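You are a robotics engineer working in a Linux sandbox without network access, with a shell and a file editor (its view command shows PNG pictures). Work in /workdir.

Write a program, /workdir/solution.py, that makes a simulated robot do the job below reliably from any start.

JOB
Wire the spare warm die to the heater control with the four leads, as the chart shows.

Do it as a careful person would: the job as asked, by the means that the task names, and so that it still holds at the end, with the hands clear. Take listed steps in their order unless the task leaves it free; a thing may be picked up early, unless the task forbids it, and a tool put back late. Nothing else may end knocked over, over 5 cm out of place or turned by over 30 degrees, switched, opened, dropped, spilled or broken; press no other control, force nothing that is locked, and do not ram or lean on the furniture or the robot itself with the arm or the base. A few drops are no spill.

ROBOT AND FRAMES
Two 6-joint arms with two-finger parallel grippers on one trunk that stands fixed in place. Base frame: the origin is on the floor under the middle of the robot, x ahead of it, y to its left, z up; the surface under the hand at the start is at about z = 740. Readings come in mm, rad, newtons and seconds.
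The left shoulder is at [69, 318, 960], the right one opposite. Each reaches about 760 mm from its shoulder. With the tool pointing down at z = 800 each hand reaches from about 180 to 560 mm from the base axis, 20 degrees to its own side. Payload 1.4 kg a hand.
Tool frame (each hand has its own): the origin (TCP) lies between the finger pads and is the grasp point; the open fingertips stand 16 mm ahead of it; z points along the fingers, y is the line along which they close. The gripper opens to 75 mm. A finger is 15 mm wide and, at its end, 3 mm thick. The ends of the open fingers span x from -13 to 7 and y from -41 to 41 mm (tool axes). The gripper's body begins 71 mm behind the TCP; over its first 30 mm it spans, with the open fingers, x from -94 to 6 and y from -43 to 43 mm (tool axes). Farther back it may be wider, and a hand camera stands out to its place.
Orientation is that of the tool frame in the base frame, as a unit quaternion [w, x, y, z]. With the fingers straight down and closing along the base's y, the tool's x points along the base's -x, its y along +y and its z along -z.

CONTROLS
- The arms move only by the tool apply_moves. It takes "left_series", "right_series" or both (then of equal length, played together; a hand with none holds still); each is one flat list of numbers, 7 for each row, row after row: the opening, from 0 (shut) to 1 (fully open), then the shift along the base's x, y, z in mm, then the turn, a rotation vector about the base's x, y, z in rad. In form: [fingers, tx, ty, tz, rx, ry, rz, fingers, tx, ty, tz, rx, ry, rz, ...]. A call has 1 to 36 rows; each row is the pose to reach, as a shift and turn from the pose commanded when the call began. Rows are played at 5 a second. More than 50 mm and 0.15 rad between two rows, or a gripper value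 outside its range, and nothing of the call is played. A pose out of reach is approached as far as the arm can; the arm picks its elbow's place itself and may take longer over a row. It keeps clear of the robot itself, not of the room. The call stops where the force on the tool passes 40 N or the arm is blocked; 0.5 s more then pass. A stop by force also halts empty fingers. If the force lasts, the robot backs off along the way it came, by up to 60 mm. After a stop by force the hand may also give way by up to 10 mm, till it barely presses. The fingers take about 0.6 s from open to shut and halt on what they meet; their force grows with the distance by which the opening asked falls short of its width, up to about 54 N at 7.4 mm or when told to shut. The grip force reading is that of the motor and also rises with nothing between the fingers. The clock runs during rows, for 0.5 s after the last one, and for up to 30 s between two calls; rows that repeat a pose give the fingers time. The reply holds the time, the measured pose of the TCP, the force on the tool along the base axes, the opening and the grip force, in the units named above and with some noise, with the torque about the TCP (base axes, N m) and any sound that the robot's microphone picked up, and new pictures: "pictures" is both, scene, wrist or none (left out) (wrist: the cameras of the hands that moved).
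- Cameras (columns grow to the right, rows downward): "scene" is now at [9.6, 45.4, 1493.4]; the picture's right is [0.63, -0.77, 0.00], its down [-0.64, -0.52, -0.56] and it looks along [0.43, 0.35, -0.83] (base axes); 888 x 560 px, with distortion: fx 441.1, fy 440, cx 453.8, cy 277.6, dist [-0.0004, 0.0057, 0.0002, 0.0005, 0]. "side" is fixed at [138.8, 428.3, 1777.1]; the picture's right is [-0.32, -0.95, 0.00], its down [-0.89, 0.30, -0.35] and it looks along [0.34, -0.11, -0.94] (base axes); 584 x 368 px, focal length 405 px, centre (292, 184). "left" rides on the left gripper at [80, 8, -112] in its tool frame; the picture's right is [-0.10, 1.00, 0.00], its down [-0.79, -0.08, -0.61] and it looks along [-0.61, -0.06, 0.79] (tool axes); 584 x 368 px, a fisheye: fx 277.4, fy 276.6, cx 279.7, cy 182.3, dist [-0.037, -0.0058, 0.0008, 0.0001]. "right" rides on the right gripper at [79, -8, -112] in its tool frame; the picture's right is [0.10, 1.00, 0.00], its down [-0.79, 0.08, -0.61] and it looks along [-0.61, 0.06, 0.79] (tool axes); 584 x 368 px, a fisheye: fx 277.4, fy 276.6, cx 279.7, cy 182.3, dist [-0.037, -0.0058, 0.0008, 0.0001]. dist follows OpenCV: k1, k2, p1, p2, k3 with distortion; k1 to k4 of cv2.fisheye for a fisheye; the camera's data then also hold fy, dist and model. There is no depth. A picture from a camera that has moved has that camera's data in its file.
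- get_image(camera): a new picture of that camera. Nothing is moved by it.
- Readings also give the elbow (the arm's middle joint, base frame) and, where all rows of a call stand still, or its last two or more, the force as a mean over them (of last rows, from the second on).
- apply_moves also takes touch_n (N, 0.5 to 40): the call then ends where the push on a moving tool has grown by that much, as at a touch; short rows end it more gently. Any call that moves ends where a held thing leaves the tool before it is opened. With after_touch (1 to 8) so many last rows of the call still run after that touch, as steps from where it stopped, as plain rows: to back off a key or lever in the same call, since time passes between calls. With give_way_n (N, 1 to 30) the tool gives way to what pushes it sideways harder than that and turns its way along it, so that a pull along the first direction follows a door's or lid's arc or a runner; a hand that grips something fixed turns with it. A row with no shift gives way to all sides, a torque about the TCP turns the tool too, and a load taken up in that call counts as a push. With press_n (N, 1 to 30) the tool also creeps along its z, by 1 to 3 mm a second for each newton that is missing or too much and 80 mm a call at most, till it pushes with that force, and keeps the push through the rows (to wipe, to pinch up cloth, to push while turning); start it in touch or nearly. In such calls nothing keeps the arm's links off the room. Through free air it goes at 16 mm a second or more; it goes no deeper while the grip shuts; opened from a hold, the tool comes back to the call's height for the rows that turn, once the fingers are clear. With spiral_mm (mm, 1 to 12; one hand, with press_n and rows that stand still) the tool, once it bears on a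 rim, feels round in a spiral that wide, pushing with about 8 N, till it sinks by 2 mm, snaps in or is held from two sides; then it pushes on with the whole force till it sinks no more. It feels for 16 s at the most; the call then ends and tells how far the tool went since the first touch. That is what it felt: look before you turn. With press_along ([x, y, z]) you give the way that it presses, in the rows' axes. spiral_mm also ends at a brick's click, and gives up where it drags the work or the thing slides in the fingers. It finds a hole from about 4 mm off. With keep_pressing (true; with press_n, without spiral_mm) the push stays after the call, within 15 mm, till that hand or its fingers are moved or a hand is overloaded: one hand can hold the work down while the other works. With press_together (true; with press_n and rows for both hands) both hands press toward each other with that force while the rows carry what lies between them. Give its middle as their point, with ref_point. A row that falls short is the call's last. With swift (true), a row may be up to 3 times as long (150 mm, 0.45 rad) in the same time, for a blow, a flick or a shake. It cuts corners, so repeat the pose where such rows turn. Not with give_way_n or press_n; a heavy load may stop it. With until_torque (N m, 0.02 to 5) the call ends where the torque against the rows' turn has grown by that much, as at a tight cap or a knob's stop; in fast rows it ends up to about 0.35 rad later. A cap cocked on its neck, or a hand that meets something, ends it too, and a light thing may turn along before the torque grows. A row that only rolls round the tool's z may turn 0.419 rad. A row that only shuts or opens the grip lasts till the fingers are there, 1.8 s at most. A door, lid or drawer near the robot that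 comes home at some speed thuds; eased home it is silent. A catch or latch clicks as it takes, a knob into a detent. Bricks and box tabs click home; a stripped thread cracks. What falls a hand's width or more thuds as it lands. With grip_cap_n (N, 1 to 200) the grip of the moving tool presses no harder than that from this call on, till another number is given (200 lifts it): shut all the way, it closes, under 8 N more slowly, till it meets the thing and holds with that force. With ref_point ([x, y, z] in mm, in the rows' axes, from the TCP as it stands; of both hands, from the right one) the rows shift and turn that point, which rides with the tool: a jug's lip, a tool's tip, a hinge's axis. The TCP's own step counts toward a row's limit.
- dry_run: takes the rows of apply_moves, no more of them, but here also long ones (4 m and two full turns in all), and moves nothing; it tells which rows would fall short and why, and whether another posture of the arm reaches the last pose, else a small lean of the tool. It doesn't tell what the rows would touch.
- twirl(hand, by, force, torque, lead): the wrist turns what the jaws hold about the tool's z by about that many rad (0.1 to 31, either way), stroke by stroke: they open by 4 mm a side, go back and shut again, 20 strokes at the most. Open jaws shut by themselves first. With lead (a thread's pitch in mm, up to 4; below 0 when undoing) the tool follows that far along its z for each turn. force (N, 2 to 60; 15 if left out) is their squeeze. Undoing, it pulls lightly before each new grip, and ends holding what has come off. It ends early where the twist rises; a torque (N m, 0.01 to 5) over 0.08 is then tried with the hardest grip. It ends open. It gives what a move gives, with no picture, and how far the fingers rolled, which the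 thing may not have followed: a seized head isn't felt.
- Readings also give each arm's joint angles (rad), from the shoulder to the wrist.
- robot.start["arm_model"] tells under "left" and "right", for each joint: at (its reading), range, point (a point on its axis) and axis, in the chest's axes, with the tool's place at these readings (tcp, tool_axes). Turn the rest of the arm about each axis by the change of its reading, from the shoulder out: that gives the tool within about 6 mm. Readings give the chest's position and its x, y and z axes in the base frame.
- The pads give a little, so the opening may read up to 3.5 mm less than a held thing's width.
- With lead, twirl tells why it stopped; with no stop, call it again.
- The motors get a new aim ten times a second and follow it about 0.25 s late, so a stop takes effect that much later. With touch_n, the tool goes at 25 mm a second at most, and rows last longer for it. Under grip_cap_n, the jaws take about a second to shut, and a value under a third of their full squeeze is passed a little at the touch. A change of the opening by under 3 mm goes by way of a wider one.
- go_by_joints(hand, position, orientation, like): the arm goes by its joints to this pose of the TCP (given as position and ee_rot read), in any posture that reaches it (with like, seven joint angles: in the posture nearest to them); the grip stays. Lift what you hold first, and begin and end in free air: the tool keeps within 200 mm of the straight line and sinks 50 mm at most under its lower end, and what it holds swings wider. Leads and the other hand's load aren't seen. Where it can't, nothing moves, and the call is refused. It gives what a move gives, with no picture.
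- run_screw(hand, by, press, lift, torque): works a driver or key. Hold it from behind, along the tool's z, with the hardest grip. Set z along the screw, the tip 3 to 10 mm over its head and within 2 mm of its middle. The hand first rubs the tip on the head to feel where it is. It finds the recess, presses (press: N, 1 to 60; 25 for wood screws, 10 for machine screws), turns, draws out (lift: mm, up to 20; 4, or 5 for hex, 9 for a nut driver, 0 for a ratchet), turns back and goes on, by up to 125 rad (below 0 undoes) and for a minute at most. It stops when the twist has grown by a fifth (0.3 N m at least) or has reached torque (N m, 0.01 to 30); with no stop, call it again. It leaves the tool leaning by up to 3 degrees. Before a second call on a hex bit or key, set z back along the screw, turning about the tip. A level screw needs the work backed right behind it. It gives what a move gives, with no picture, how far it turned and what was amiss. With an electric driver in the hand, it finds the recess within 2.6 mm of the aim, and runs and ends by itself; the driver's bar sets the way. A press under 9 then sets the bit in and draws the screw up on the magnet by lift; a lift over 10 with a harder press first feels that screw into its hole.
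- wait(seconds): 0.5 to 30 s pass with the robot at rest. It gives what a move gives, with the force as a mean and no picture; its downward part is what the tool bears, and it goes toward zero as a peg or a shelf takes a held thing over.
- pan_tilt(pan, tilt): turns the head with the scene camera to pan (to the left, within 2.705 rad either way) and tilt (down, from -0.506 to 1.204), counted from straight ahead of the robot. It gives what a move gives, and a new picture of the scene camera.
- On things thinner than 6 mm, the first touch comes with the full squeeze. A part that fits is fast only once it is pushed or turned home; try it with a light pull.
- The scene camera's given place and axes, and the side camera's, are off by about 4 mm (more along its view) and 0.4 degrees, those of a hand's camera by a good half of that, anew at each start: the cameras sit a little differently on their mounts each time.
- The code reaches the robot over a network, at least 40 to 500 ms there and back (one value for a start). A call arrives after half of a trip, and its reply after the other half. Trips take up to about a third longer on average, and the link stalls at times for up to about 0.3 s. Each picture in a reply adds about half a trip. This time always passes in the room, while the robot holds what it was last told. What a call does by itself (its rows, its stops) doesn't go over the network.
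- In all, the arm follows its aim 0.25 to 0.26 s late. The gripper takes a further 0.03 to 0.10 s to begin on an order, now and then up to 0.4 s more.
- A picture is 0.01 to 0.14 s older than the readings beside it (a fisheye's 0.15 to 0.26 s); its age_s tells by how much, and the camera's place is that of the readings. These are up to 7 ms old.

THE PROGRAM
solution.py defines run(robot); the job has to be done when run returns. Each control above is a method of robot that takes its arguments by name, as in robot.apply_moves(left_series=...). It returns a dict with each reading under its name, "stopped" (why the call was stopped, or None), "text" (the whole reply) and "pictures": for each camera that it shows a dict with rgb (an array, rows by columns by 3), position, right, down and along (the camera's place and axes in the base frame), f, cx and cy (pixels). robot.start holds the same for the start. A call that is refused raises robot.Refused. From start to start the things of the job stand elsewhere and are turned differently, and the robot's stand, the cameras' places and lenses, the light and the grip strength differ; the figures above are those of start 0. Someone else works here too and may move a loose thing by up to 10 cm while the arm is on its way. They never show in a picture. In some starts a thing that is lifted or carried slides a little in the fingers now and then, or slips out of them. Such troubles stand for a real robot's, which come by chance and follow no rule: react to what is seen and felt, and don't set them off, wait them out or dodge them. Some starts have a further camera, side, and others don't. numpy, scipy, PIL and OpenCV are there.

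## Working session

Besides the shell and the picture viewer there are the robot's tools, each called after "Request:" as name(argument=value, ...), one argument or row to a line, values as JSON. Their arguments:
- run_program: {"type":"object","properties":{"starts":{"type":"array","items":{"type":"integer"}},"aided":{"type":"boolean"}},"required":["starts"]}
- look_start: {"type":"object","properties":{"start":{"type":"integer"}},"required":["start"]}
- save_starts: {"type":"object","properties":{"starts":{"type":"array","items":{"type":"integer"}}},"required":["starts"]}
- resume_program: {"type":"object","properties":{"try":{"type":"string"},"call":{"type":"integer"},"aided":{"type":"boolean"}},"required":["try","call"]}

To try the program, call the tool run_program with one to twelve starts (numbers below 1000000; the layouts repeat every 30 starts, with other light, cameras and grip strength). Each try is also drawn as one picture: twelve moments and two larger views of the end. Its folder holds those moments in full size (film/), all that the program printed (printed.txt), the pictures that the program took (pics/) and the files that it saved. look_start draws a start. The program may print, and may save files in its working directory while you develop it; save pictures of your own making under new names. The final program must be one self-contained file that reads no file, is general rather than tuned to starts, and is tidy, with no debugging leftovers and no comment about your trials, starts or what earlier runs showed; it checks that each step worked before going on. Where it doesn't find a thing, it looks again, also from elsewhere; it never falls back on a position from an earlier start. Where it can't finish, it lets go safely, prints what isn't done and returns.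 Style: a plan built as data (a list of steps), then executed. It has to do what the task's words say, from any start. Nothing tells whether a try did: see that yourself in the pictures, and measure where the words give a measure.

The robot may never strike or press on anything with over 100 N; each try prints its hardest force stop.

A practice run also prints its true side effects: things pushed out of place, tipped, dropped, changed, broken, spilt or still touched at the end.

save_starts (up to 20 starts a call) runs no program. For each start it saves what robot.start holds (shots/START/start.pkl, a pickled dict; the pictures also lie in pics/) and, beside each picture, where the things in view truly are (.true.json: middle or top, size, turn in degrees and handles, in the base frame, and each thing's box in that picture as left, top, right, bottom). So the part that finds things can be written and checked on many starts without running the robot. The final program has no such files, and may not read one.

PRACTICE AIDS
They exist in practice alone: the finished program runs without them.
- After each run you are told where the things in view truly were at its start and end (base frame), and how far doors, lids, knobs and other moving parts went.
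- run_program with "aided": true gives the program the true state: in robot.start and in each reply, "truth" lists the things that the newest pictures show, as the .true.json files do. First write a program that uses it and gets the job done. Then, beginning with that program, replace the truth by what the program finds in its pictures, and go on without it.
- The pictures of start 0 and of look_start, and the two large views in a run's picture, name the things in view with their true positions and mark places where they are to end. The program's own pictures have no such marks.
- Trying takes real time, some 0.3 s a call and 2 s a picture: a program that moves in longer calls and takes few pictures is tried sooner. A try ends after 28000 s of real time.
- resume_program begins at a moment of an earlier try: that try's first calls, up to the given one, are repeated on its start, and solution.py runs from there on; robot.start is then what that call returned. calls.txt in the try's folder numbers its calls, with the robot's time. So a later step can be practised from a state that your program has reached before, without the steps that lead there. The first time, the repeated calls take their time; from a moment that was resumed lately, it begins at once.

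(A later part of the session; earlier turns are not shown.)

View /workdir/tmp/a256.png

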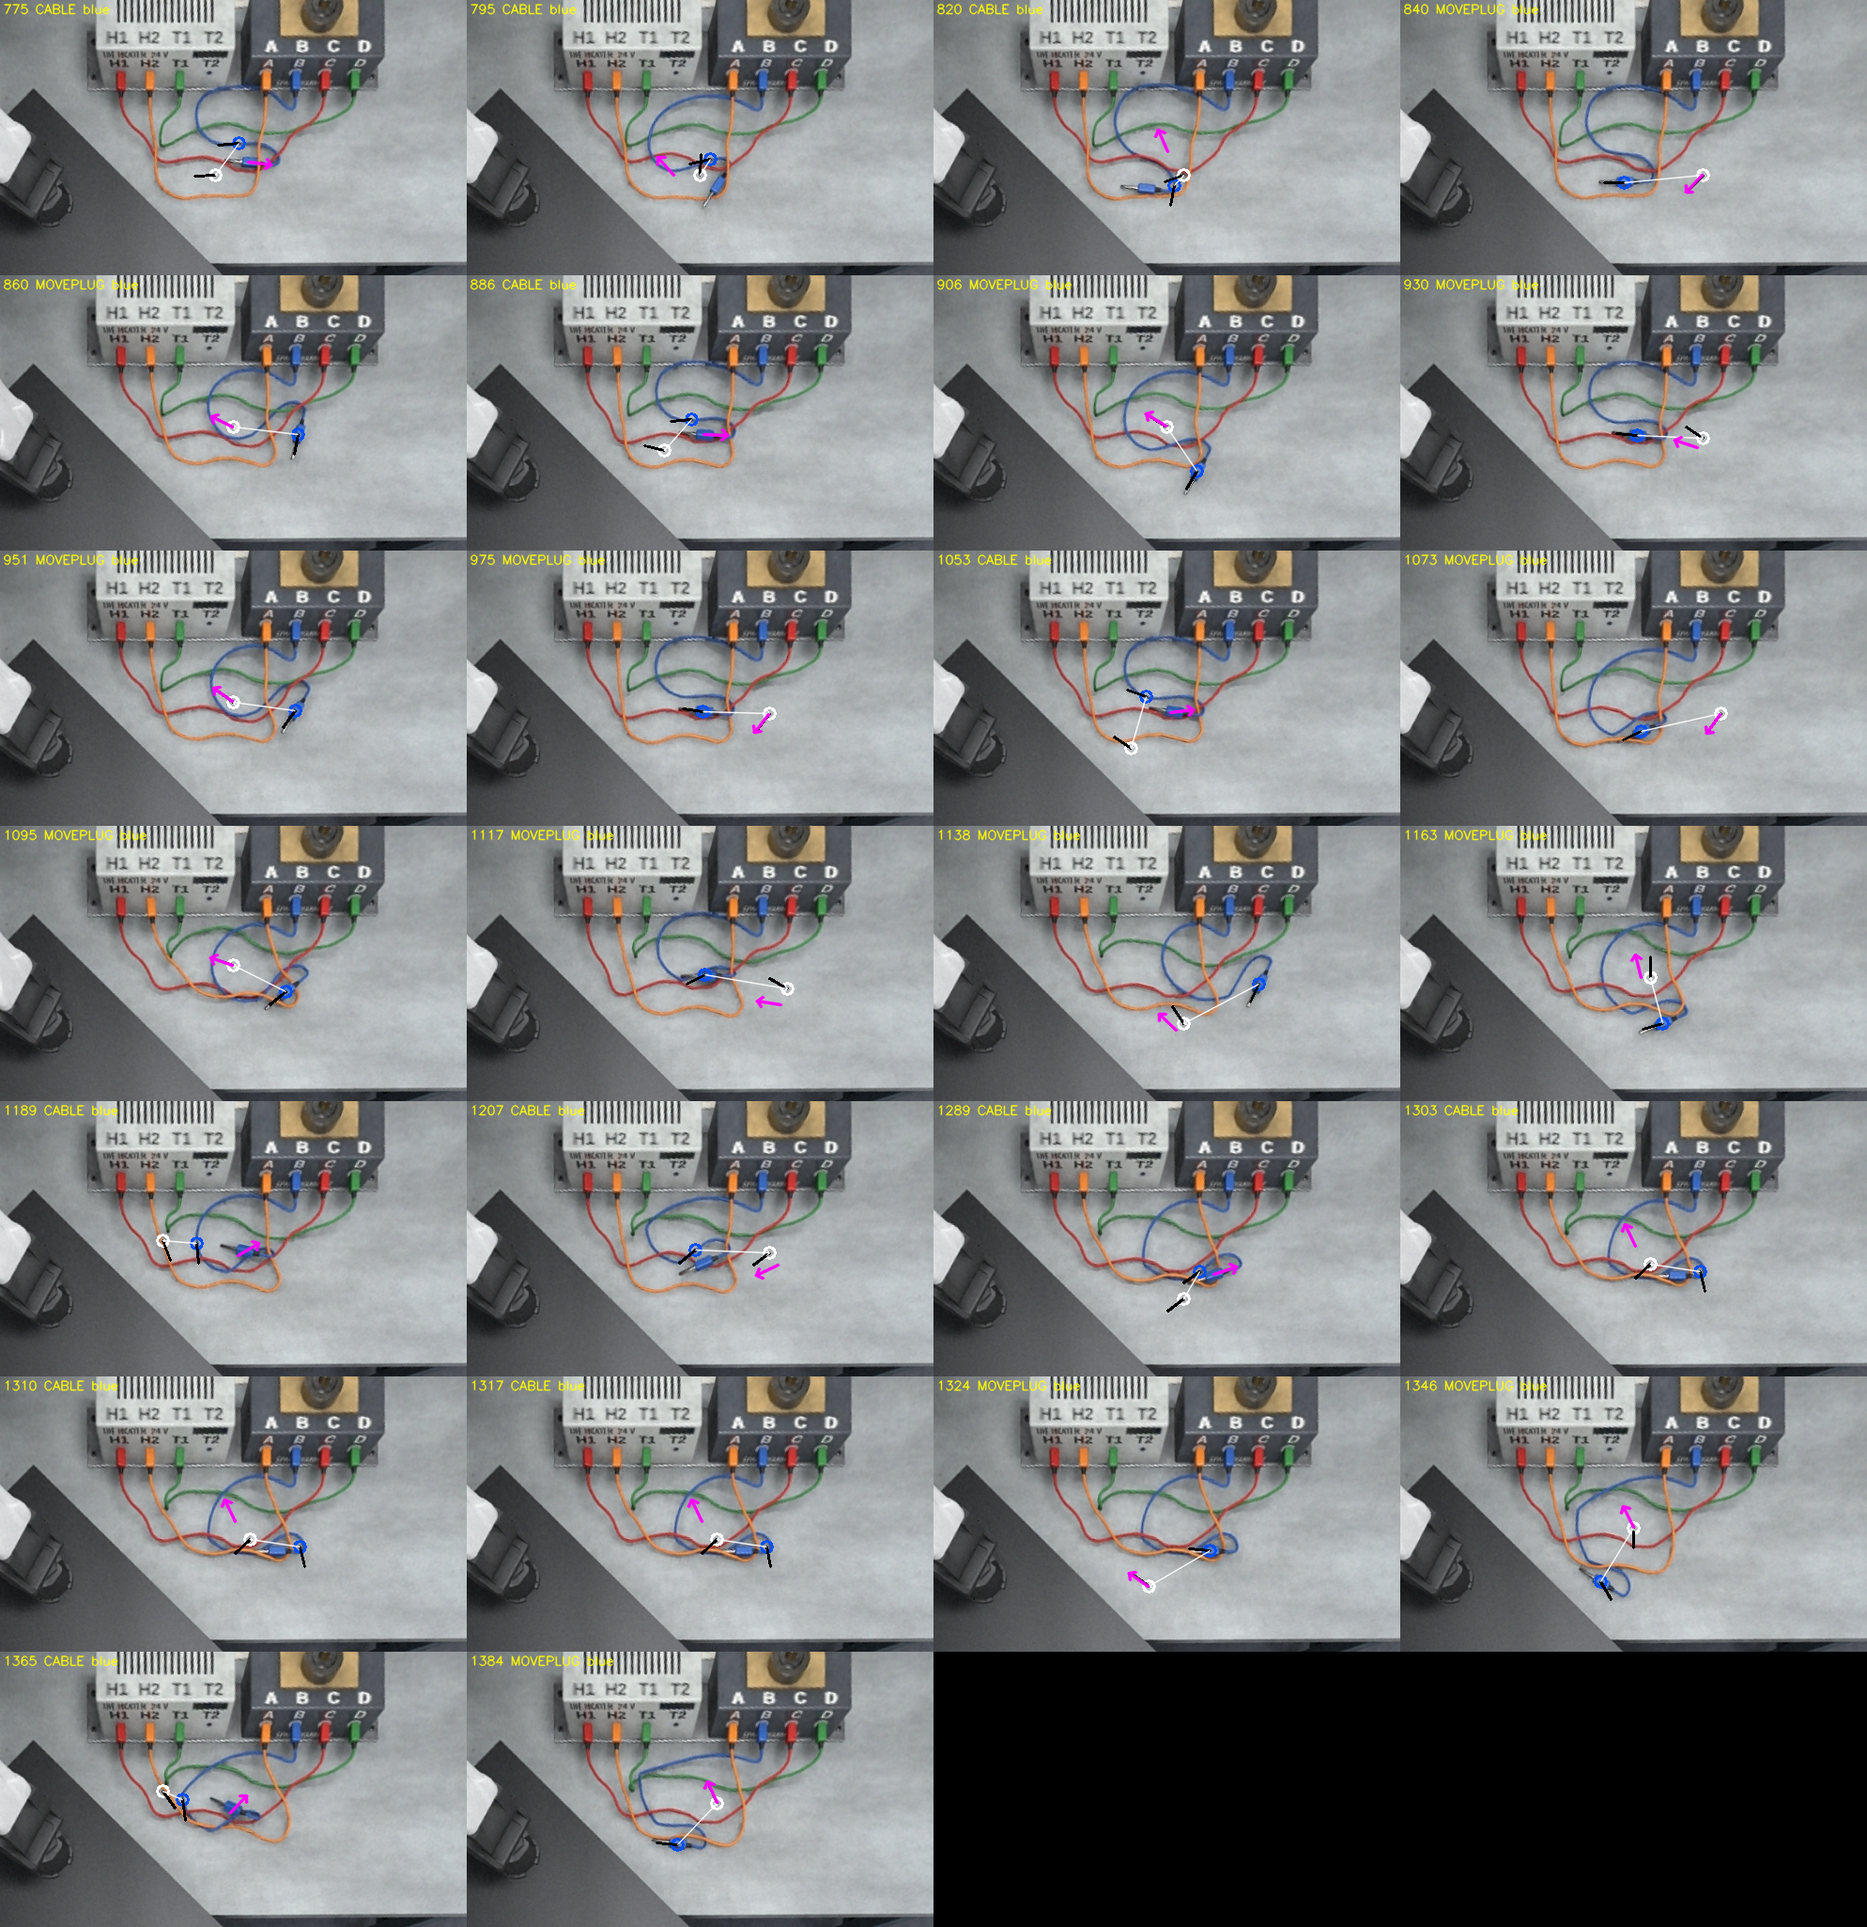

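View /workdir/tmp/a241.png

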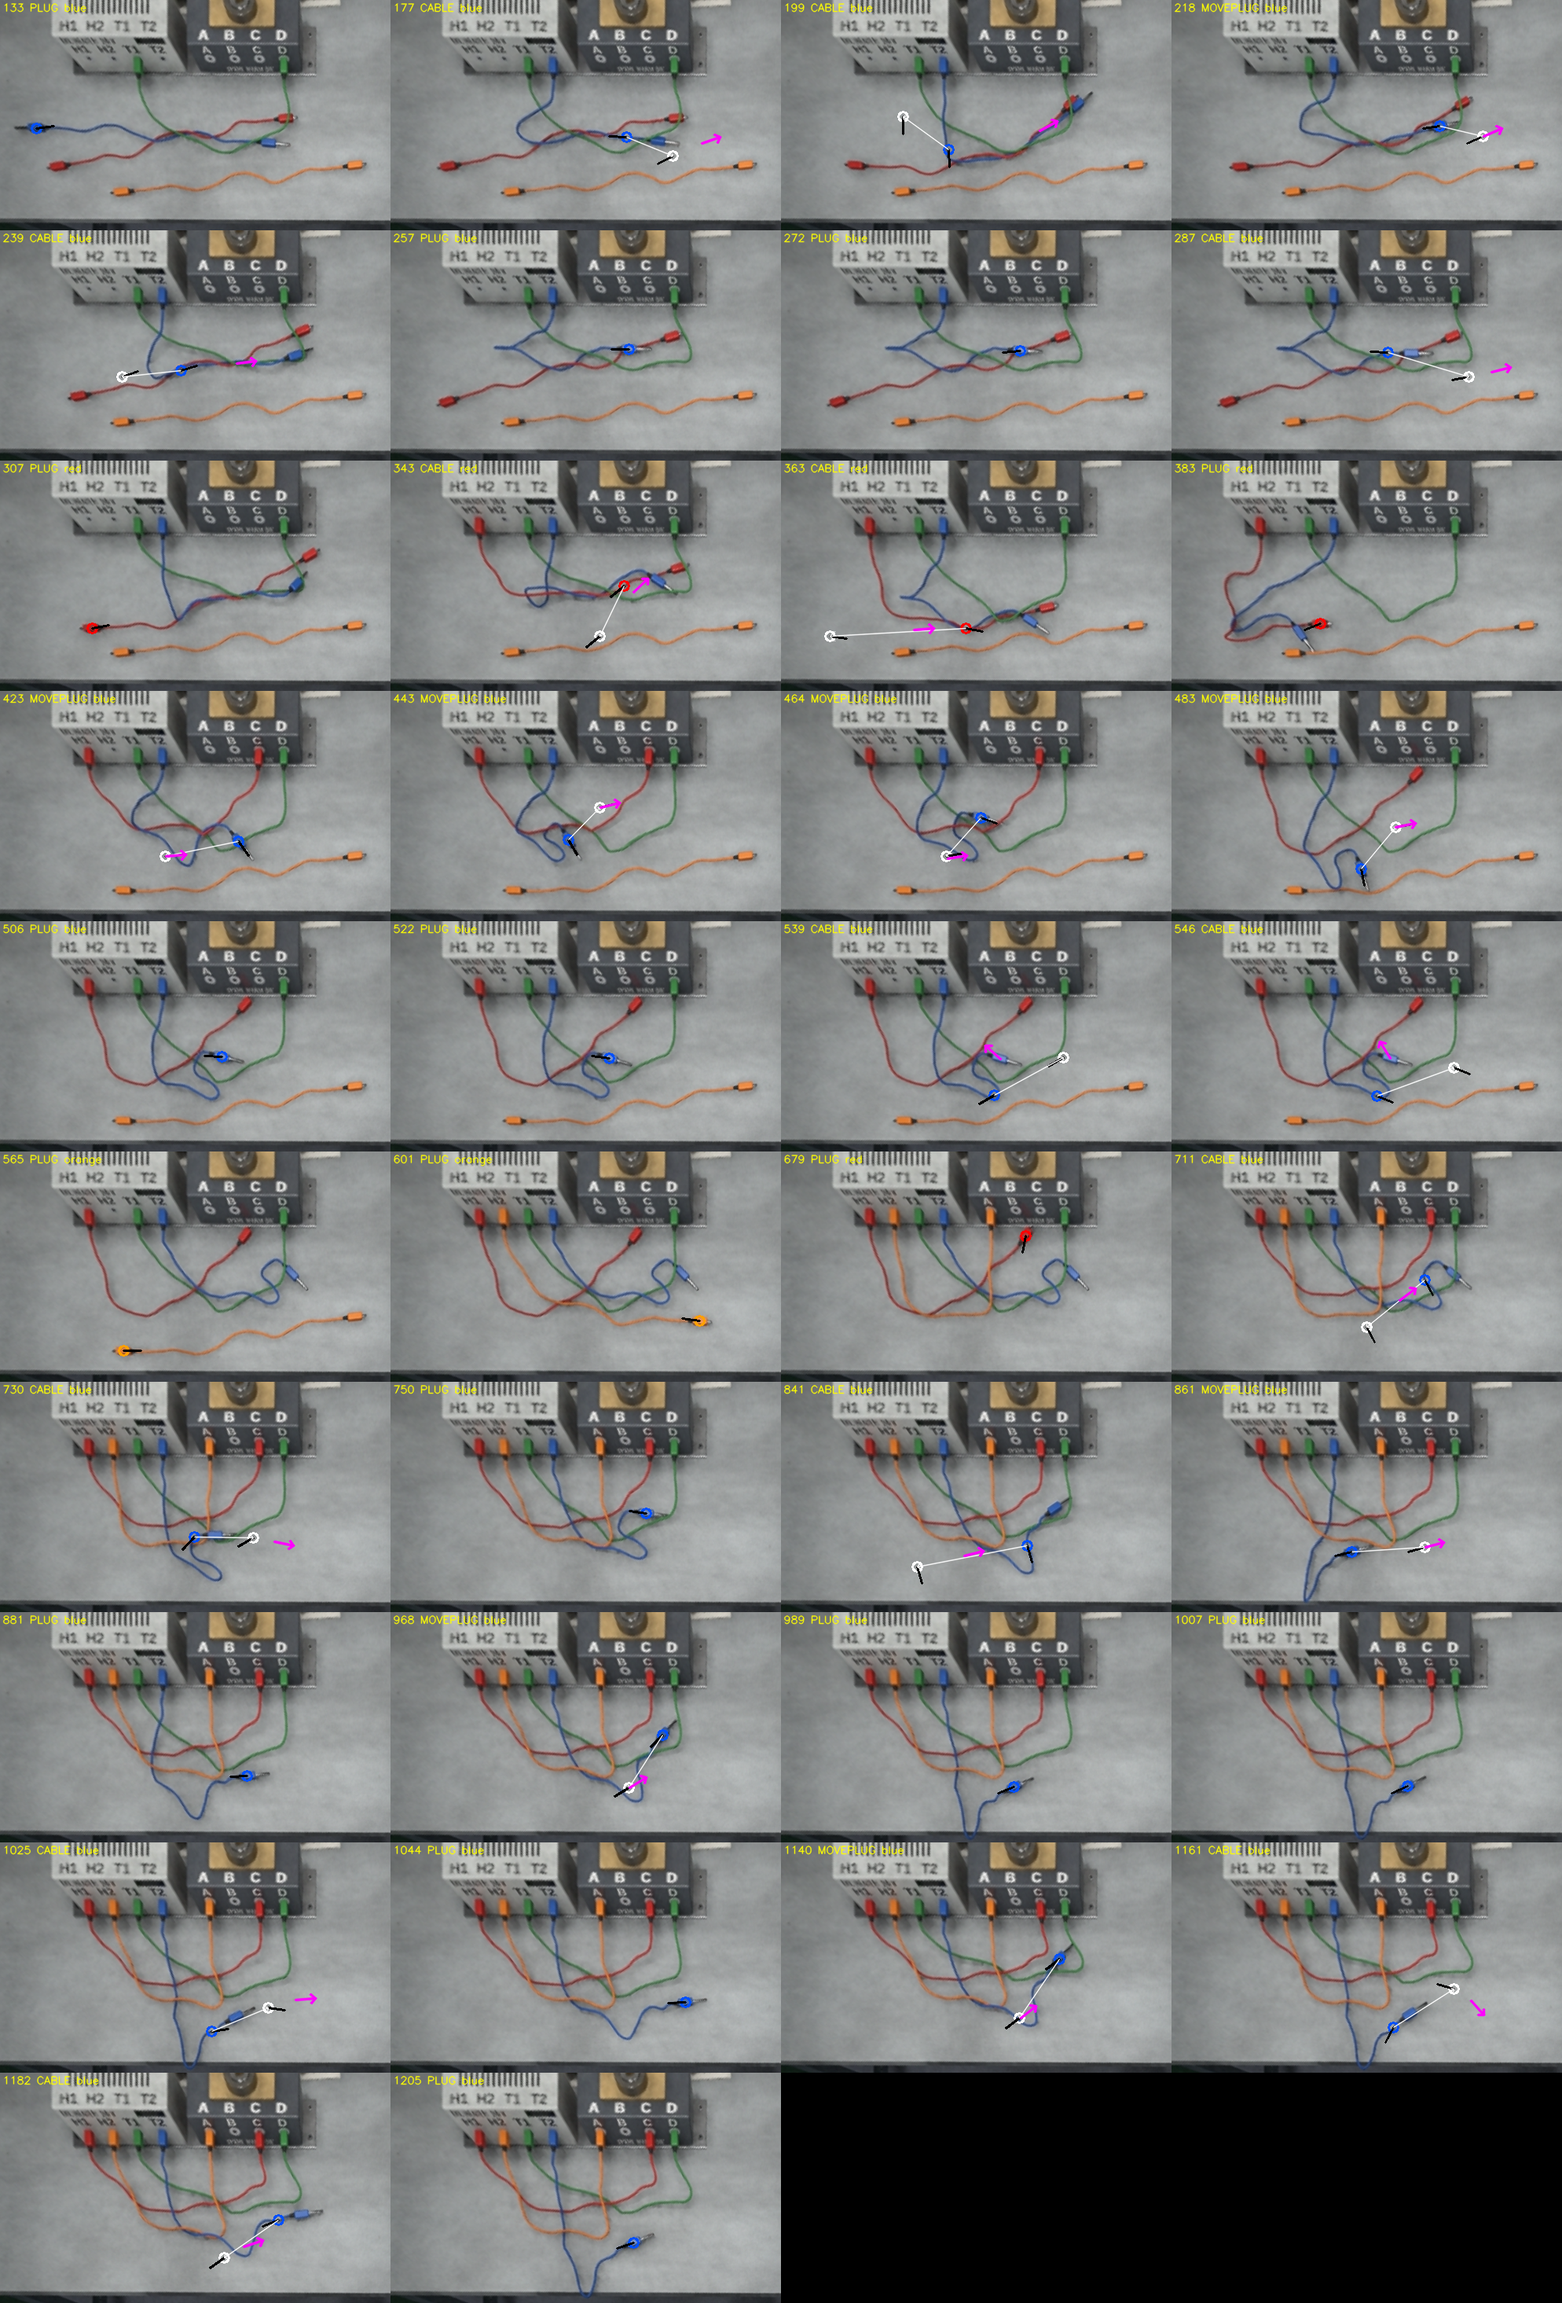

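```bash
cd /workdir; cat tmp/q4.py; awk -F'[][]' '$2>=257 && $2<=286' runs/044_start241/debug.txt | cut -c1-200; awk -F'[][]' '$2>=750 && $2<=841' runs/044_start241/debug.txt | cut -c1-170 | head -90
```

```text
import sys; sys.path.insert(0,'dev')
from tools import *
run=sys.argv[1]; want=[int(a) for a in sys.argv[2:]]; ims=[]
for n,tag,d in entries(run):
    if n>max(want): break
    if tag in('apply_moves','get_image','pan_tilt') and n in want and d[1].get('pictures'):
        k,p=list(d[1]['pictures'].items())[0]; im=p['rgb'][:,:,::-1]; ims.append(label(cv2.resize(im,(666,420),interpolation=cv2.INTER_AREA if k=='scene' else cv2.INTER_CUBIC),str(n)))
sheet(ims,2 if len(ims)<=4 else 3)
[257] survey {'red': (2, 39), 'orange': (2, 48), 'green': (0, 46), 'blue': (1, 35)}
[257] gap T1 -1.0 1.6 1.2
[257] gap D 0.2 2.3 1.14
[257] gap T2 -1.1 2.8 1.22
[257]   PLUG blue [-94. -89. -90.] -> B style 37 0 0  (0.56, 0.56)
[260]      fits [0.95, 0.97, 0.74]
[260]      plug seen [ -3.7 -13.8  -0.1] 3 1.11 0.95
[261]      fits [0.58, 0.93, 0.67]
[261]      plug seen [ 0.3 -4.3 -1.3] -1 1.04 0.93
[263]      down [ 0.2 -1.2  2.5]
[264]      shut 13.1
[264]      refit [-10.1   0.8   4.3] hold [-0.2 -0.8  8.4] 0.88
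[264] PRINT Setback: the blue plug does not sit well in the fingers
[272] survey {'red': (2, 39), 'orange': (2, 43), 'green': (0, 43), 'blue': (1, 36)}
[272] gap T1 -0.8 1.6 1.2
[272] gap D 0.4 2.3 1.14
[272] gap T2 -1.3 2.7 1.22
[272]   PLUG blue [-97. -91. -96.] -> B style 37 0 12  (1.34, 1.2)
[275]      fits [0.86, 0.92, 0.68]
[275]      plug seen [ -3.1 -10.6   0.6] 0 1.25 0.86
[276]      fits [0.68, 0.85, 0.63]
[276]      plug seen [ 0.7 -4.8 -0.4] 5 1.18 0.85
[278]      down [-1.9 -2.3  2.1]
[279]      shut 13.1
[279]      refit [-11.7   1.4   5.9] hold [-1.4 -1.4  6.1] 0.95
[279] PRINT Setback: the blue plug does not sit well in the fingers
[750] survey {'red': (0, 42), 'orange': (0, 46), 'green': (0, 39), 'blue': (1, 42)}
[750] gap H1 -1.3 0.9 1.21
[750] gap C 0.3 2.5 1.16
[750] gap H2 -1.2 0.8 1.13
[750] gap A -2.0 2.8 1.15
[750] gap T1 -1.0 2.1 1.21
[750] gap D 0.5 2.8 1.11
[750] gap T2 -1.0 2.0 1.22
[750]   PLUG blue [-120. -125.  -99.] -> B style 37 0 0  (0.82, 0.82)
[754]      fits [0.94, 0.95, 0.49]
[754]      plug seen [ -5.7 -12.7   0.5] 10 1.14 0.94
[755]      fits [0.81, 0.95, 0.71]
[755]      plug seen [ 1.2 -0.7  0.6] -11 1.06 0.81
[757]      down [ 0.  -1.3  1.4]
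[758]      shut 12.9
[758]      refit [-5.4  0.1  1.8] hold [-5.7 -0.1  9.2] 0.72
[758]      BENCH REGRIP 5.312597461135611
[761]      shut 13.1
[761]      refit [-2.4  0.3  0.6] hold [-5.8 -0.3  8.1] 0.65
[761]      held roll 0
[771]      refit [ 4.7  0.1 -1.4] hold [-10.5  -0.4   9.4] 0.87
[774]       push 0 [-28.4  -0.9   2.3] [0.1 0. ] ([505.0, 233.0, 789.0], 81)
[775]       push 0 [-27.6   0.3  -2.1] [ 0.6 -1.3] ([505.0, 234.0, 785.0], 80)
[776]       push 3 [-27.2   1.1  -1.9] [ 0.5 -0.1] ([506.0, 235.0, 785.0], 80)
[777]       push 6 [-27.6   1.2  -2.3] [-0.2  1.1] ([506.0, 235.0, 785.0], 80)
[778]       push 0 [-28.   -0.2  -2.1] [0. 0.] ([505.0, 235.0, 785.0], 80)
[779]       push 0 [-31.9   0.4   0.6] [0. 0.] ([501.0, 236.0, 787.0], 81)
[780]       push -0.0 [-36.3   0.7   0.1] [0. 0.] ([497.0, 237.0, 787.0], 81)
[781]       push -0.0 [-41.1   0.8   0.1] [0. 0.] ([492.0, 237.0, 787.0], 81)
[782]      refit [ 1.7  0.4 -0.9] hold [-12.1  -0.8  10.4] 0.92
[785]       push 0 [-27.6   0.1  -1.7] [ 0.2 -3.1] ([504.0, 235.0, 788.0], 81)
[786]       push 0 [-24.6  -0.2  -0.9] [ 0.1 -2.1] ([507.0, 235.0, 789.0], 81)
[787]       push 0 [-24.2   0.1  -1.4] [ 0.3 -1.5] ([507.0, 235.0, 789.0], 81)
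[788]       push 3 [-20.1   1.5  -0.1] [ 0.2 -0.7] ([511.0, 236.0, 790.0], 81)
[789]       push 3 [-18.5   1.8  -0.8] [ 0.2 -0.7] ([513.0, 236.0, 790.0], 81)
[790]       push 3 [-17.6   2.   -1. ] [ 0.2 -0.7] ([514.0, 236.0, 790.0], 81)
[791]       push 6 [-16.9   2.7  -1.4] [ 0.2 -0.7] ([515.0, 236.0, 790.0], 81)
[792]       push 9 [-16.8   2.6  -1.5] [ 0.2 -0.7] ([515.0, 236.0, 790.0], 80)
[793]    !! stopped stopped in row 5 (left hand): the arm was blocked; the commanded pose is now the measured one
[793]       push 12 [-16.7   1.7  -0.8] [ 0.2 -0.7] ([515.0, 236.0, 790.0], 80)
[794]    !! stopped stopped in row 17 (left hand): the arm was blocked; the commanded pose is now the measured one
[794]       push 15 [-16.4   1.7  -0.6] [ 0.2 -0.7] ([515.0, 236.0, 790.0], 81)
[795]       push 0 [-16.1   1.7  -0.5] [0. 0.] ([515.0, 236.0, 790.0], 81)
[796]       push 0 [-16.6   0.1   0.2] [0. 0.] ([515.0, 236.0, 789.0], 82)
[797]       push -3 [-16.9   0.1   0.2] [0. 0.] ([515.0, 236.0, 789.0], 82)
[798]       push -6 [-20.9  -0.5  -0.8] [0. 0.] ([511.0, 236.0, 789.0], 82)
[799]       push -3.0 [-48.8   5.1 -18.4] [0. 0.] ([483.0, 240.0, 774.0], 77)
[800]      refit [ 0.2 -0.6 -0.7] hold [-12.3  -0.2  11.1] 0.92
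[803]       push 0 [-26.7  -0.5   1.9] [-0.6 -0.9] ([505.0, 236.0, 787.0], 82)
[804]       push 0 [-26.6  -0.3  -3.9] [-0.3 -2. ] ([505.0, 236.0, 782.0], 81)
[805]       push 3 [-26.1   0.7  -3.8] [-0.1  0.4] ([506.0, 236.0, 783.0], 80)
[806]       push 6 [-26.1   1.6  -3.8] [-0.6  2.6] ([506.0, 236.0, 783.0], 80)
[807]       push 0 [-27.6   0.5  -1.2] [0. 0.] ([504.0, 237.0, 784.0], 81)
[808]       push 0 [-33.    0.7  -1.8] [0. 0.] ([499.0, 238.0, 783.0], 81)
[809]       push -0.0 [-38.2   0.5  -0.5] [0. 0.] ([494.0, 238.0, 785.0], 81)
[810]       push -0.0 [-42.7   0.3  -1.3] [0. 0.] ([489.0, 237.0, 784.0], 81)
[811]      refit [-6.   0.6  0.3] hold [-6.3 -0.7 10.8] 0.66
[814]       push 0 [-30.3  -0.3   0.2] [-0.1 -0.2] ([507.0, 236.0, 788.0], 81)
[815]       push 0 [-30.2  -0.2   0.1] [ 0.1 -0.4] ([507.0, 236.0, 788.0], 80)
[816]       push 3 [-29.9  -0.2  -0.1] [ 0.2 -0.4] ([507.0, 236.0, 789.0], 80)
[817]       push 6 [-29.6   0.2  -0.3] [ 0.3 -0.4] ([507.0, 236.0, 789.0], 80)
[818]       push 0 [-29.9  -1.4   0.2] [0. 0.] ([507.0, 236.0, 788.0], 81)
[819]       push 0 [-36.9  -0.3  -4.5] [0. 0.] ([501.0, 238.0, 783.0], 81)
[820]       push -0.0 [-43.5   1.   -4.1] [0. 0.] ([494.0, 240.0, 784.0], 81)
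[821]      refit [ 1.3 -0.2  3. ] hold [-7.6 -0.6  7.9] 0.88
[824]       push 0 [-31.1  -0.6  -2. ] [-0.2 -0. ] ([505.0, 234.0, 784.0], 81)
[825]       push 0 [-30.9  -0.4  -3. ] [0.1 1.1] ([505.0, 234.0, 783.0], 80)
[826]       push 3 [-30.3   1.8  -3.4] [0.3 2.9] ([506.0, 234.0, 783.0], 80)
[827]       push 6 [-30.7   2.1  -3.4] [-0.7  5. ] ([506.0, 234.0, 783.0], 80)
[828]       push 0 [-30.6  -0.8  -2.9] [0. 0.] ([505.0, 234.0, 782.0], 80)
[829]       push 0 [-34.6  -0.5  -5. ] [0. 0.] ([502.0, 234.0, 780.0], 81)
[830]       push -0.0 [-39.1  -0.7  -4.4] [0. 0.] ([497.0, 234.0, 781.0], 81)
[830] PRINT Setback: the blue plug did not go into B
[832]      trail 16
[841] survey {'red': (0, 44), 'orange': (0, 49), 'green': (0, 40), 'blue': (1, 44)}
[841] gap H1 -1.5 0.5 1.19
[841] gap C 2.1 1.7 1.18
[841] gap H2 -0.8 0.8 1.12
[841] gap A -1.4 2.6 1.14
[841] gap T1 -0.7 2.1 1.23
[841] gap D 0.3 2.5 1.14
[841] gap T2 -1.1 2.1 1.22
[841]   CABLE blue [-186. -106. -165.] -> [-230.  120. -165.] expect [-208.   24.  -75.] style 15 0 180  (0.72, 4.44, [101]) plugs [array([-111., -161.,  -57.])]
```

```bash
cd /workdir; rm -f tmp/a.png; grep -nE "refit|fits|plug seen|shut |REGRIP|PRINT" runs/044_start241/debug.txt | awk -F'[][]' '$2>=880' | cut -d: -f2- | cut -c1-140; python3 tmp/q4.py 044_start241 260 261 264 755 758 771 782 811 821
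```

```text
[884]      fits [0.97, 0.92, 0.67]
[884]      plug seen [ -3.5 -12.6   0.5] 10 1.15 0.97
[885]      fits [1.0, 1.0, 0.76]
[885]      plug seen [ 0.8 -0.3  1.8] -1 1.12 1.0
[888]      shut 13.1
[888]      refit [-9.4  0.8  2. ] hold [-2.4 -0.8  8.8] 0.82
[888]      BENCH REGRIP 8.59666336500219
[891]      shut 12.9
[891]      refit [ 2.3 -0.2 -2.2] hold [-13.2   0.2  10.9] 0.72
[900]      refit [1.  1.  0.4] hold [-14.3  -0.8  10.5] 0.86
[912]      refit [-1.   0.1  1.7] hold [-13.3  -0.9   8.7] 0.69
[930]      refit [-3.2 -0.1 -0.3] hold [-10.1  -0.8   9. ] 0.87
[940]      refit [-4.4  0.  -1.2] hold [-5.8 -0.8 10.2] 0.64
[950]      refit [-3.1 -0.2  0.8] hold [-2.7 -0.6  9.4] 0.64
[957] PRINT Setback: the blue plug did not go into B
[972]      fits [0.98, 0.95, 0.55]
[972]      plug seen [-1.9 -6.1  1. ] 10 1.17 0.98
[973]      fits [1.0, 1.0, 0.83]
[973]      plug seen [ 3.2 -1.9  0.2] -1 1.15 1.0
[976]      shut 13.1
[992]      fits [1.0, 0.92, 0.84]
[992]      plug seen [ -1.4 -13.2   1. ] 13 1.13 1.0
[993]      fits [0.95, 0.95, 0.86]
[993]      plug seen [2.  0.8 1.9] -1 1.06 0.95
[996]      shut 13.1
[996]      refit [-7.8  0.9  1.8] hold [-5.6 -0.9  9.4] 0.89
[996]      BENCH REGRIP 5.37449942449259
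[999]      shut 13.1
[999]      refit [11.6 -5.9 -0.7] hold [-23.2   5.9  10.1] 0.34
[999] PRINT Setback: the blue plug does not sit well in the fingers
[1007] PRINT Could not plug in the blue lead: it is put off
[1010]      fits [0.7, 0.95, 0.65]
[1010]      plug seen [ -0.6 -13.8   0.2] 13 1.12 0.95
[1011]      fits [0.95, 0.9, 0.9]
[1011]      plug seen [1.1 2.7 1.9] -6 1.08 0.95
[1014]      shut 12.9
[1014]      refit [-8.8  0.7  3.2] hold [-3.1 -0.7  8. ] 0.78
[1014]      BENCH REGRIP 7.893981511074866
[1017]      shut 13.1
[1017]      refit [-1.1  0.3  0.9] hold [-12.5  -0.3   7.4] 0.34
[1017] PRINT Setback: the blue plug does not sit well in the fingers
[1032]      shut 2.9
[1048]      fits [1.0, 0.92, 0.63]
[1048]      plug seen [ -2.6 -11.1   0.8] 11 1.16 1.0
[1049]      fits [1.0, 1.0, 0.81]
[1049]      plug seen [0.5 1.1 2. ] -2 1.09 1.0
[1052]      shut 13.1
[1052]      refit [-6.6  0.5  0.8] hold [-4.6 -0.5 10. ] 0.88
[1052]      BENCH REGRIP 6.436192581260341
[1055]      shut 12.9
[1055]      refit [-1.3  0.3 -0.1] hold [-9.  -0.3 10.1] 0.79
[1066]      refit [-1.1  0.4  1. ] hold [-7.8 -0.7  9.1] 0.88
[1076]      refit [ 2.2  0.  -2.1] hold [-10.   -0.7  11.2] 0.76
[1093]      refit [ 1.1 -0.2  0. ] hold [-11.1  -0.5  11.2] 0.81
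[1106]      refit [-2.8  0.5  1.7] hold [-8.3 -1.   9.5] 0.85
[1116]      refit [ 1.5 -0.4 -1.4] hold [-9.8 -0.6 10.9] 0.82
[1126] PRINT Setback: the blue plug did not go into B
[1144]      fits [0.98, 0.95, 0.93]
[1144]      plug seen [-0.7 -8.3  0.5] 16 1.17 0.98
[1145]      fits [0.95, 1.0, 0.93]
[1145]      plug seen [-2.3  5.3  3.2] -5 1.16 0.95
[1148]      shut 12.9
[1169]      shut 2.7
[1190]      shut 2.9
[1208]      fits [0.95, 0.95, 0.78]
[1208]      plug seen [-1.7 -8.2  2.1] 8 1.07 0.95
[1209]      fits [1.0, 0.98, 0.74]
[1209]      plug seen [ 0.1 -0.3  3.6] -2 1.02 1.0
[1212]      shut 13.1
[1212]      refit [-2.8  0.7  4.3] hold [-11.8  -0.7   4.9] 0.95
[1220]      refit [-0.4  0.5 -0.2] hold [-11.4  -1.2   5.1] 0.95
[1234]      REGRIP 4.0
[1259]      shut 12.8
[1267]      REGRIP 4.0
[1284] PRINT All four leads are plugged in as the chart shows.
```

```bash
cd /workdir; cat src/c_plugs.py src/g_tinsert.py; sed -n 1,45p src/a_core.py
```

```text
# ---------------------------------------------------------------- plugs

CORNERS = np.array(list(itertools.product((-1, 1), repeat=3))) * (BODY - ROUNDING)
EDGE_INSET = 0.4  # pixels by which the colour ends inside the outline


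def outline_edges(view, tint, plug, reach):
    """Points round the plug's outline: place in the plug, outward normal, pixel of the colour's edge."""
    corners = view.project(carry(plug, CORNERS))
    scale = view.focal[0] / np.linalg.norm(plug[:3, 3] - view.pose[:3, 3])
    hull = cv2.convexHull(corners.astype(np.float32), returnPoints=False).ravel()
    boot = view.project(carry(plug, np.outer(-BODY[0] - np.linspace(0, BOOT + 12, 12), X)))
    steps = np.arange(-reach - 2.5, reach + 2.51, 0.5)
    found, least = [], np.clip(sample(tint, [(corners + corners.mean(axis=0)) / 2]).max() / 4, 3.5, 8)
    for a, b in zip(hull, np.roll(hull, -1)):
        side = corners[b] - corners[a]
        length = np.linalg.norm(side)
        normal = np.array([side[1], -side[0]]) / max(length, 1e-6)
        normal *= np.sign(normal @ (corners[a] - corners.mean(axis=0)))
        count = int(length / 2)
        for share in (np.arange(count) + 0.5) / max(count, 1):
            rim = corners[a] + share * side + normal * ROUNDING * scale
            if np.linalg.norm(boot - rim, axis=1).min() < 4.2 * scale:
                continue
            line = sample(tint, (rim + steps[:, None] * normal)[None])[0]
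            inside, outside = line[:-10], line[10:]
            fall = (line[3:-7] - line[7:-3]) * (outside < 0.5 * inside) * (inside > least)
            best = np.argmax(fall * np.exp(-0.5 * (steps[5:-5] / reach) ** 2))
            if fall[best] > 0.375 * least:
                slope = np.maximum(-np.diff(line[best + 1:best + 10]), 0) ** 2
                edge = slope @ (steps[best + 1:best + 9] + 0.25) / slope.sum()
                found.append((CORNERS[a] + share * (CORNERS[b] - CORNERS[a]), normal, rim + edge * normal))
            else:
                found.append(None)
    seen = [item for item in found if item]
    return [np.array(column) for column in zip(*seen)], len(found)


def fit_plug(view, colour, guess, spread, reaches=(5, 3, 2, 1.5), body=np.eye(4)):
    """The plug's pose fitted to its outline, and the share of the outline that agrees.

    spread tells how far guess may be off: along and about the plug's own axes. body tells how the body is turned against these.
    """
    tint, step, share = view.tint(colour), np.zeros(6), 0.0
    for reach in reaches:
        edges, total = outline_edges(view, tint, guess @ small_pose(step) @ body, reach)
        if not edges or len(edges[0]) < 6:
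            return guess, 0.0
        places, normals, pixels = edges

        def misses(change):
            points = carry(guess @ small_pose(change) @ body, places)
            rounding = ROUNDING * view.focal[0] / np.linalg.norm(points - view.pose[:3, 3], axis=1)
            return ((pixels - view.project(points)) * normals).sum(axis=1) - rounding + EDGE_INSET

        step = robust_fit(lambda change: misses(change) / (0.35 * reach), spread, step)
        share = (np.abs(misses(step)) < 1.0).sum() / total
    return guess @ small_pose(step), share


def pin_covered(view, colour, plug):
    """Whether the cable of another lead lies across the pin of a held plug."""
    pixels = view.project(carry(plug, [[(BODY[0] + run, aside, 4) for aside in (-2, 0, 2)] for run in np.arange(3, PIN[colour] + 3)]))
    return max(sample(blur(view.paint(other), 1), pixels).mean(axis=1).max() for other in PIN if other != colour) > 0.5


# Points round a plug, seen from above, with their outward normals.
RIM = np.array([(x, y * 7, 0, 0, y, 0) for x in (-10, -5, 0, 5, 10) for y in (-1, 1)]
               + [(x * 14, y, 0, x, 0, 0) for x in (-1, 1) for y in (-4.5, -3.5, 3.5, 4.5)], float)
STUBS = np.array([[(-26 - run * np.cos(bend), run * np.sin(bend), -1 - run / 8) for run in (5, 10, 15, 20)]
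                  for bend in np.linspace(-0.6, 0.6, 7)])


def search_plug(view, colour, centre, reach, yaws):
    """The best fitting pose of a level plug near centre, and its score (good from 0.7)."""
    paint = view.paint(colour)

    def best_of(centre, offsets, yaws):
        places = centre + np.array([(x, y, 0) for x in offsets for y in offsets])
        best = -np.inf, None
        for yaw in yaws:
            def painted(points):
                return sample(paint, view.project(places[:, None] + points.reshape(-1, 3) @ about(Z, yaw).T))

            sight = about(Z, -yaw) @ (centre - view.pose[:3, 3])
            upward = np.outer(np.sign(RIM[:, 3:] @ sight), Z)
            inside = painted(RIM[:, :3] - 2.5 * RIM[:, 3:] + 4.5 * upward)
            outside = painted(RIM[:, :3] + 2.5 * RIM[:, 3:] + 8.5 * upward)
            behind, ahead = (painted(STUBS * (way, 1, 1)).reshape(len(places), len(STUBS), -1).mean(axis=2).max(axis=1) for way in (1, -1))
            scores = (inside - outside).mean(axis=1) + 0.3 * (behind - ahead)
            if scores.max() > best[0]:
                best = scores.max(), flat_pose(*places[scores.argmax()], yaw)
        return best

    _, plug = best_of(centre, np.arange(-reach, reach + 1, 2.5), yaws)
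    score, plug = best_of(plug[:3, 3], np.arange(-3, 3.1, 1), yaw_of(plug) + np.arange(-12, 13, 3) * DEG)
    return plug, score


# ---------------------------------------------------------------- a plug at its socket

class Insertion:
    """A held plug that is moved along the line of its socket, by feel."""

    def __init__(self, arm, approach, rig, held):
        self.arm, self.approach, self.rig, self.held = arm, approach, rig, held
        self.steer, arm.snapped = np.zeros(3), False

    def place(self):
        """Of the pin's tip, from where it belongs."""
        tip = self.approach.tip
        return carry(inverse(socket_pose(self.rig, self.approach.socket)) @ self.arm.loaded_tool @ self.held, tip) - tip

    def depth(self):
        return self.approach.pin + self.place()[0]

    def push(self, onward, force):
        """Send the plug this much farther, with this force behind it. Gives the way gained."""
        arm, before = self.arm, self.place()[0]
        goal = self.approach.plug(self.rig @ pose(self.steer), max(-before - onward, -3)) @ inverse(self.held)
        reply = arm.play([arm.order(goal, self.rig[:3, 0] * force, carry(self.held, self.approach.tip))], step=9, touching=True)
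        debug("      push", force, self.place(), self.steer[1:], true_plug(self.approach.colour, arm.tool[:3, 3]))  #D
        if "out of reach" in reply["text"] and not arm.snapped:
            raise Setback("the robot's own body is in the way")
        if not arm.opening and not arm.snapped and not PLUG_WIDTHS[0] < arm.width < DIAGONAL_WIDTH:
            raise Setback("the plug has slipped in the fingers")
        return self.place()[0] - before

    def press(self, force, limit):
        """Push, ever harder where the plug sticks, until it snaps. Tells whether the pin is so far in that the plug may be let go."""
        for _ in range(40):
            depth = self.depth()
            if self.arm.snapped or force > (limit if depth > 5 or self.approach.pin < 15 else 8):
                break
            if depth < 8:
                self.steer[1:] = np.clip(self.steer[1:] - 0.6 * self.place()[1:], -7, 7)
            gain = self.push(4, force)
            force = max(0, force + (3 if gain < 1.5 else -2 if gain > 5 else 0))
        if self.arm.snapped:
            self.push(3, min(force + 2, 15))
            self.push(-2, 0)
            return True
        self.steer[1:] = 0
        self.push(0, 0)
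        return depth > max(5, self.approach.pin / 2)

    def regrip(self):
        """Let the plug straighten in its socket, and take it again farther back."""
        arm, back = self.arm, np.clip(19 + inverse(self.held)[0, 3], 0, 4)
        debug("     REGRIP", back)  #D
        arm.play([arm.aim], opening=arm.width + 7, hold=2, touching=True)
        self.held = self.held @ pose(back * X)
        self.push(-back, 0)
        arm.play([arm.aim], opening=0, hold=4, touching=True)

    def seat(self, limits):
        """Press with each limit of force in turn until the plug snaps. Tells whether its pin has got in."""
        entered = self.press(0, limits[0])
        for limit in limits[1:]:
            if entered and not self.arm.snapped:
                self.regrip()
                self.press(6, limit)
        return entered

    def withdraw(self, limit):
        """Draw the plug out with this force at most. Tells whether it came."""
        force = 0
        for _ in range(25):
            if self.depth() < self.approach.pin - self.approach.standoff + 3 or force > limit:
                break
            force = force + 3 if self.push(-6, -force) > -1.5 else force / 2
        return self.depth() < -3


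"""Wire the spare warm die to the heater control with four leads, as the chart shows.

Lengths are in mm, poses are 4 x 4 matrices or stacks of them. The rig's frame lies on the bench midway between
the two box fronts, x into the boxes, y to the left. A plug's frame lies in the middle of its
body, x along the pin.
"""

import copy
import functools
import itertools
import re

import cv2
import numpy as np
from numpy.linalg import inv as inverse
from scipy import ndimage
from scipy.optimize import least_squares
from scipy.sparse.csgraph import dijkstra
from scipy.spatial.transform import Rotation

BENCH = 740.0
X, Y, Z = np.eye(3)
DEG = np.pi / 180

# The parts.
SOCKETS = {"H1": 190, "H2": 142, "T1": 94, "T2": 46, "A": -46, "B": -94, "C": -142, "D": -190}
SOCKET_HEIGHT = 45.0
BOX_SIZE = (92.0, 208.0)
BOX_MIDDLE = 118.0
BOX_HEIGHTS = {1: 101.0, -1: 83.0}  # the heater on the left, the die holder on the right
RIG_BOXES = [((0, 14, 0), (92, 223, 101)), ((0, -223, 0), (92, -14, 83)), ((25, -145, 0), (80, -90, 130)), ((-4, -252, 0), (96, 252, 6))]
BENCH_EDGE = -300.0
CHART_BOX = ((110, -330, 0), (450, 330, 330))
BODY = np.array([14.0, 7.0, 7.0])
ROUNDING = 2.0
BOOT = 12.0
CABLE_RADIUS, CABLE_LENGTH = 2.5, 450.0
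PIN = {"red": 10.0, "orange": 10.0, "green": 30.0, "blue": 30.0}
HUES = {"red": (-28, 13), "orange": (15, 68), "green": (85, 165), "blue": (178, 252)}
VIVID = {"red": 0.36, "orange": 0.36, "green": 0.2, "blue": 0.3}  # chroma over brightness that is surely a lead


# ---------------------------------------------------------------- geometry

def turn(vector):
```

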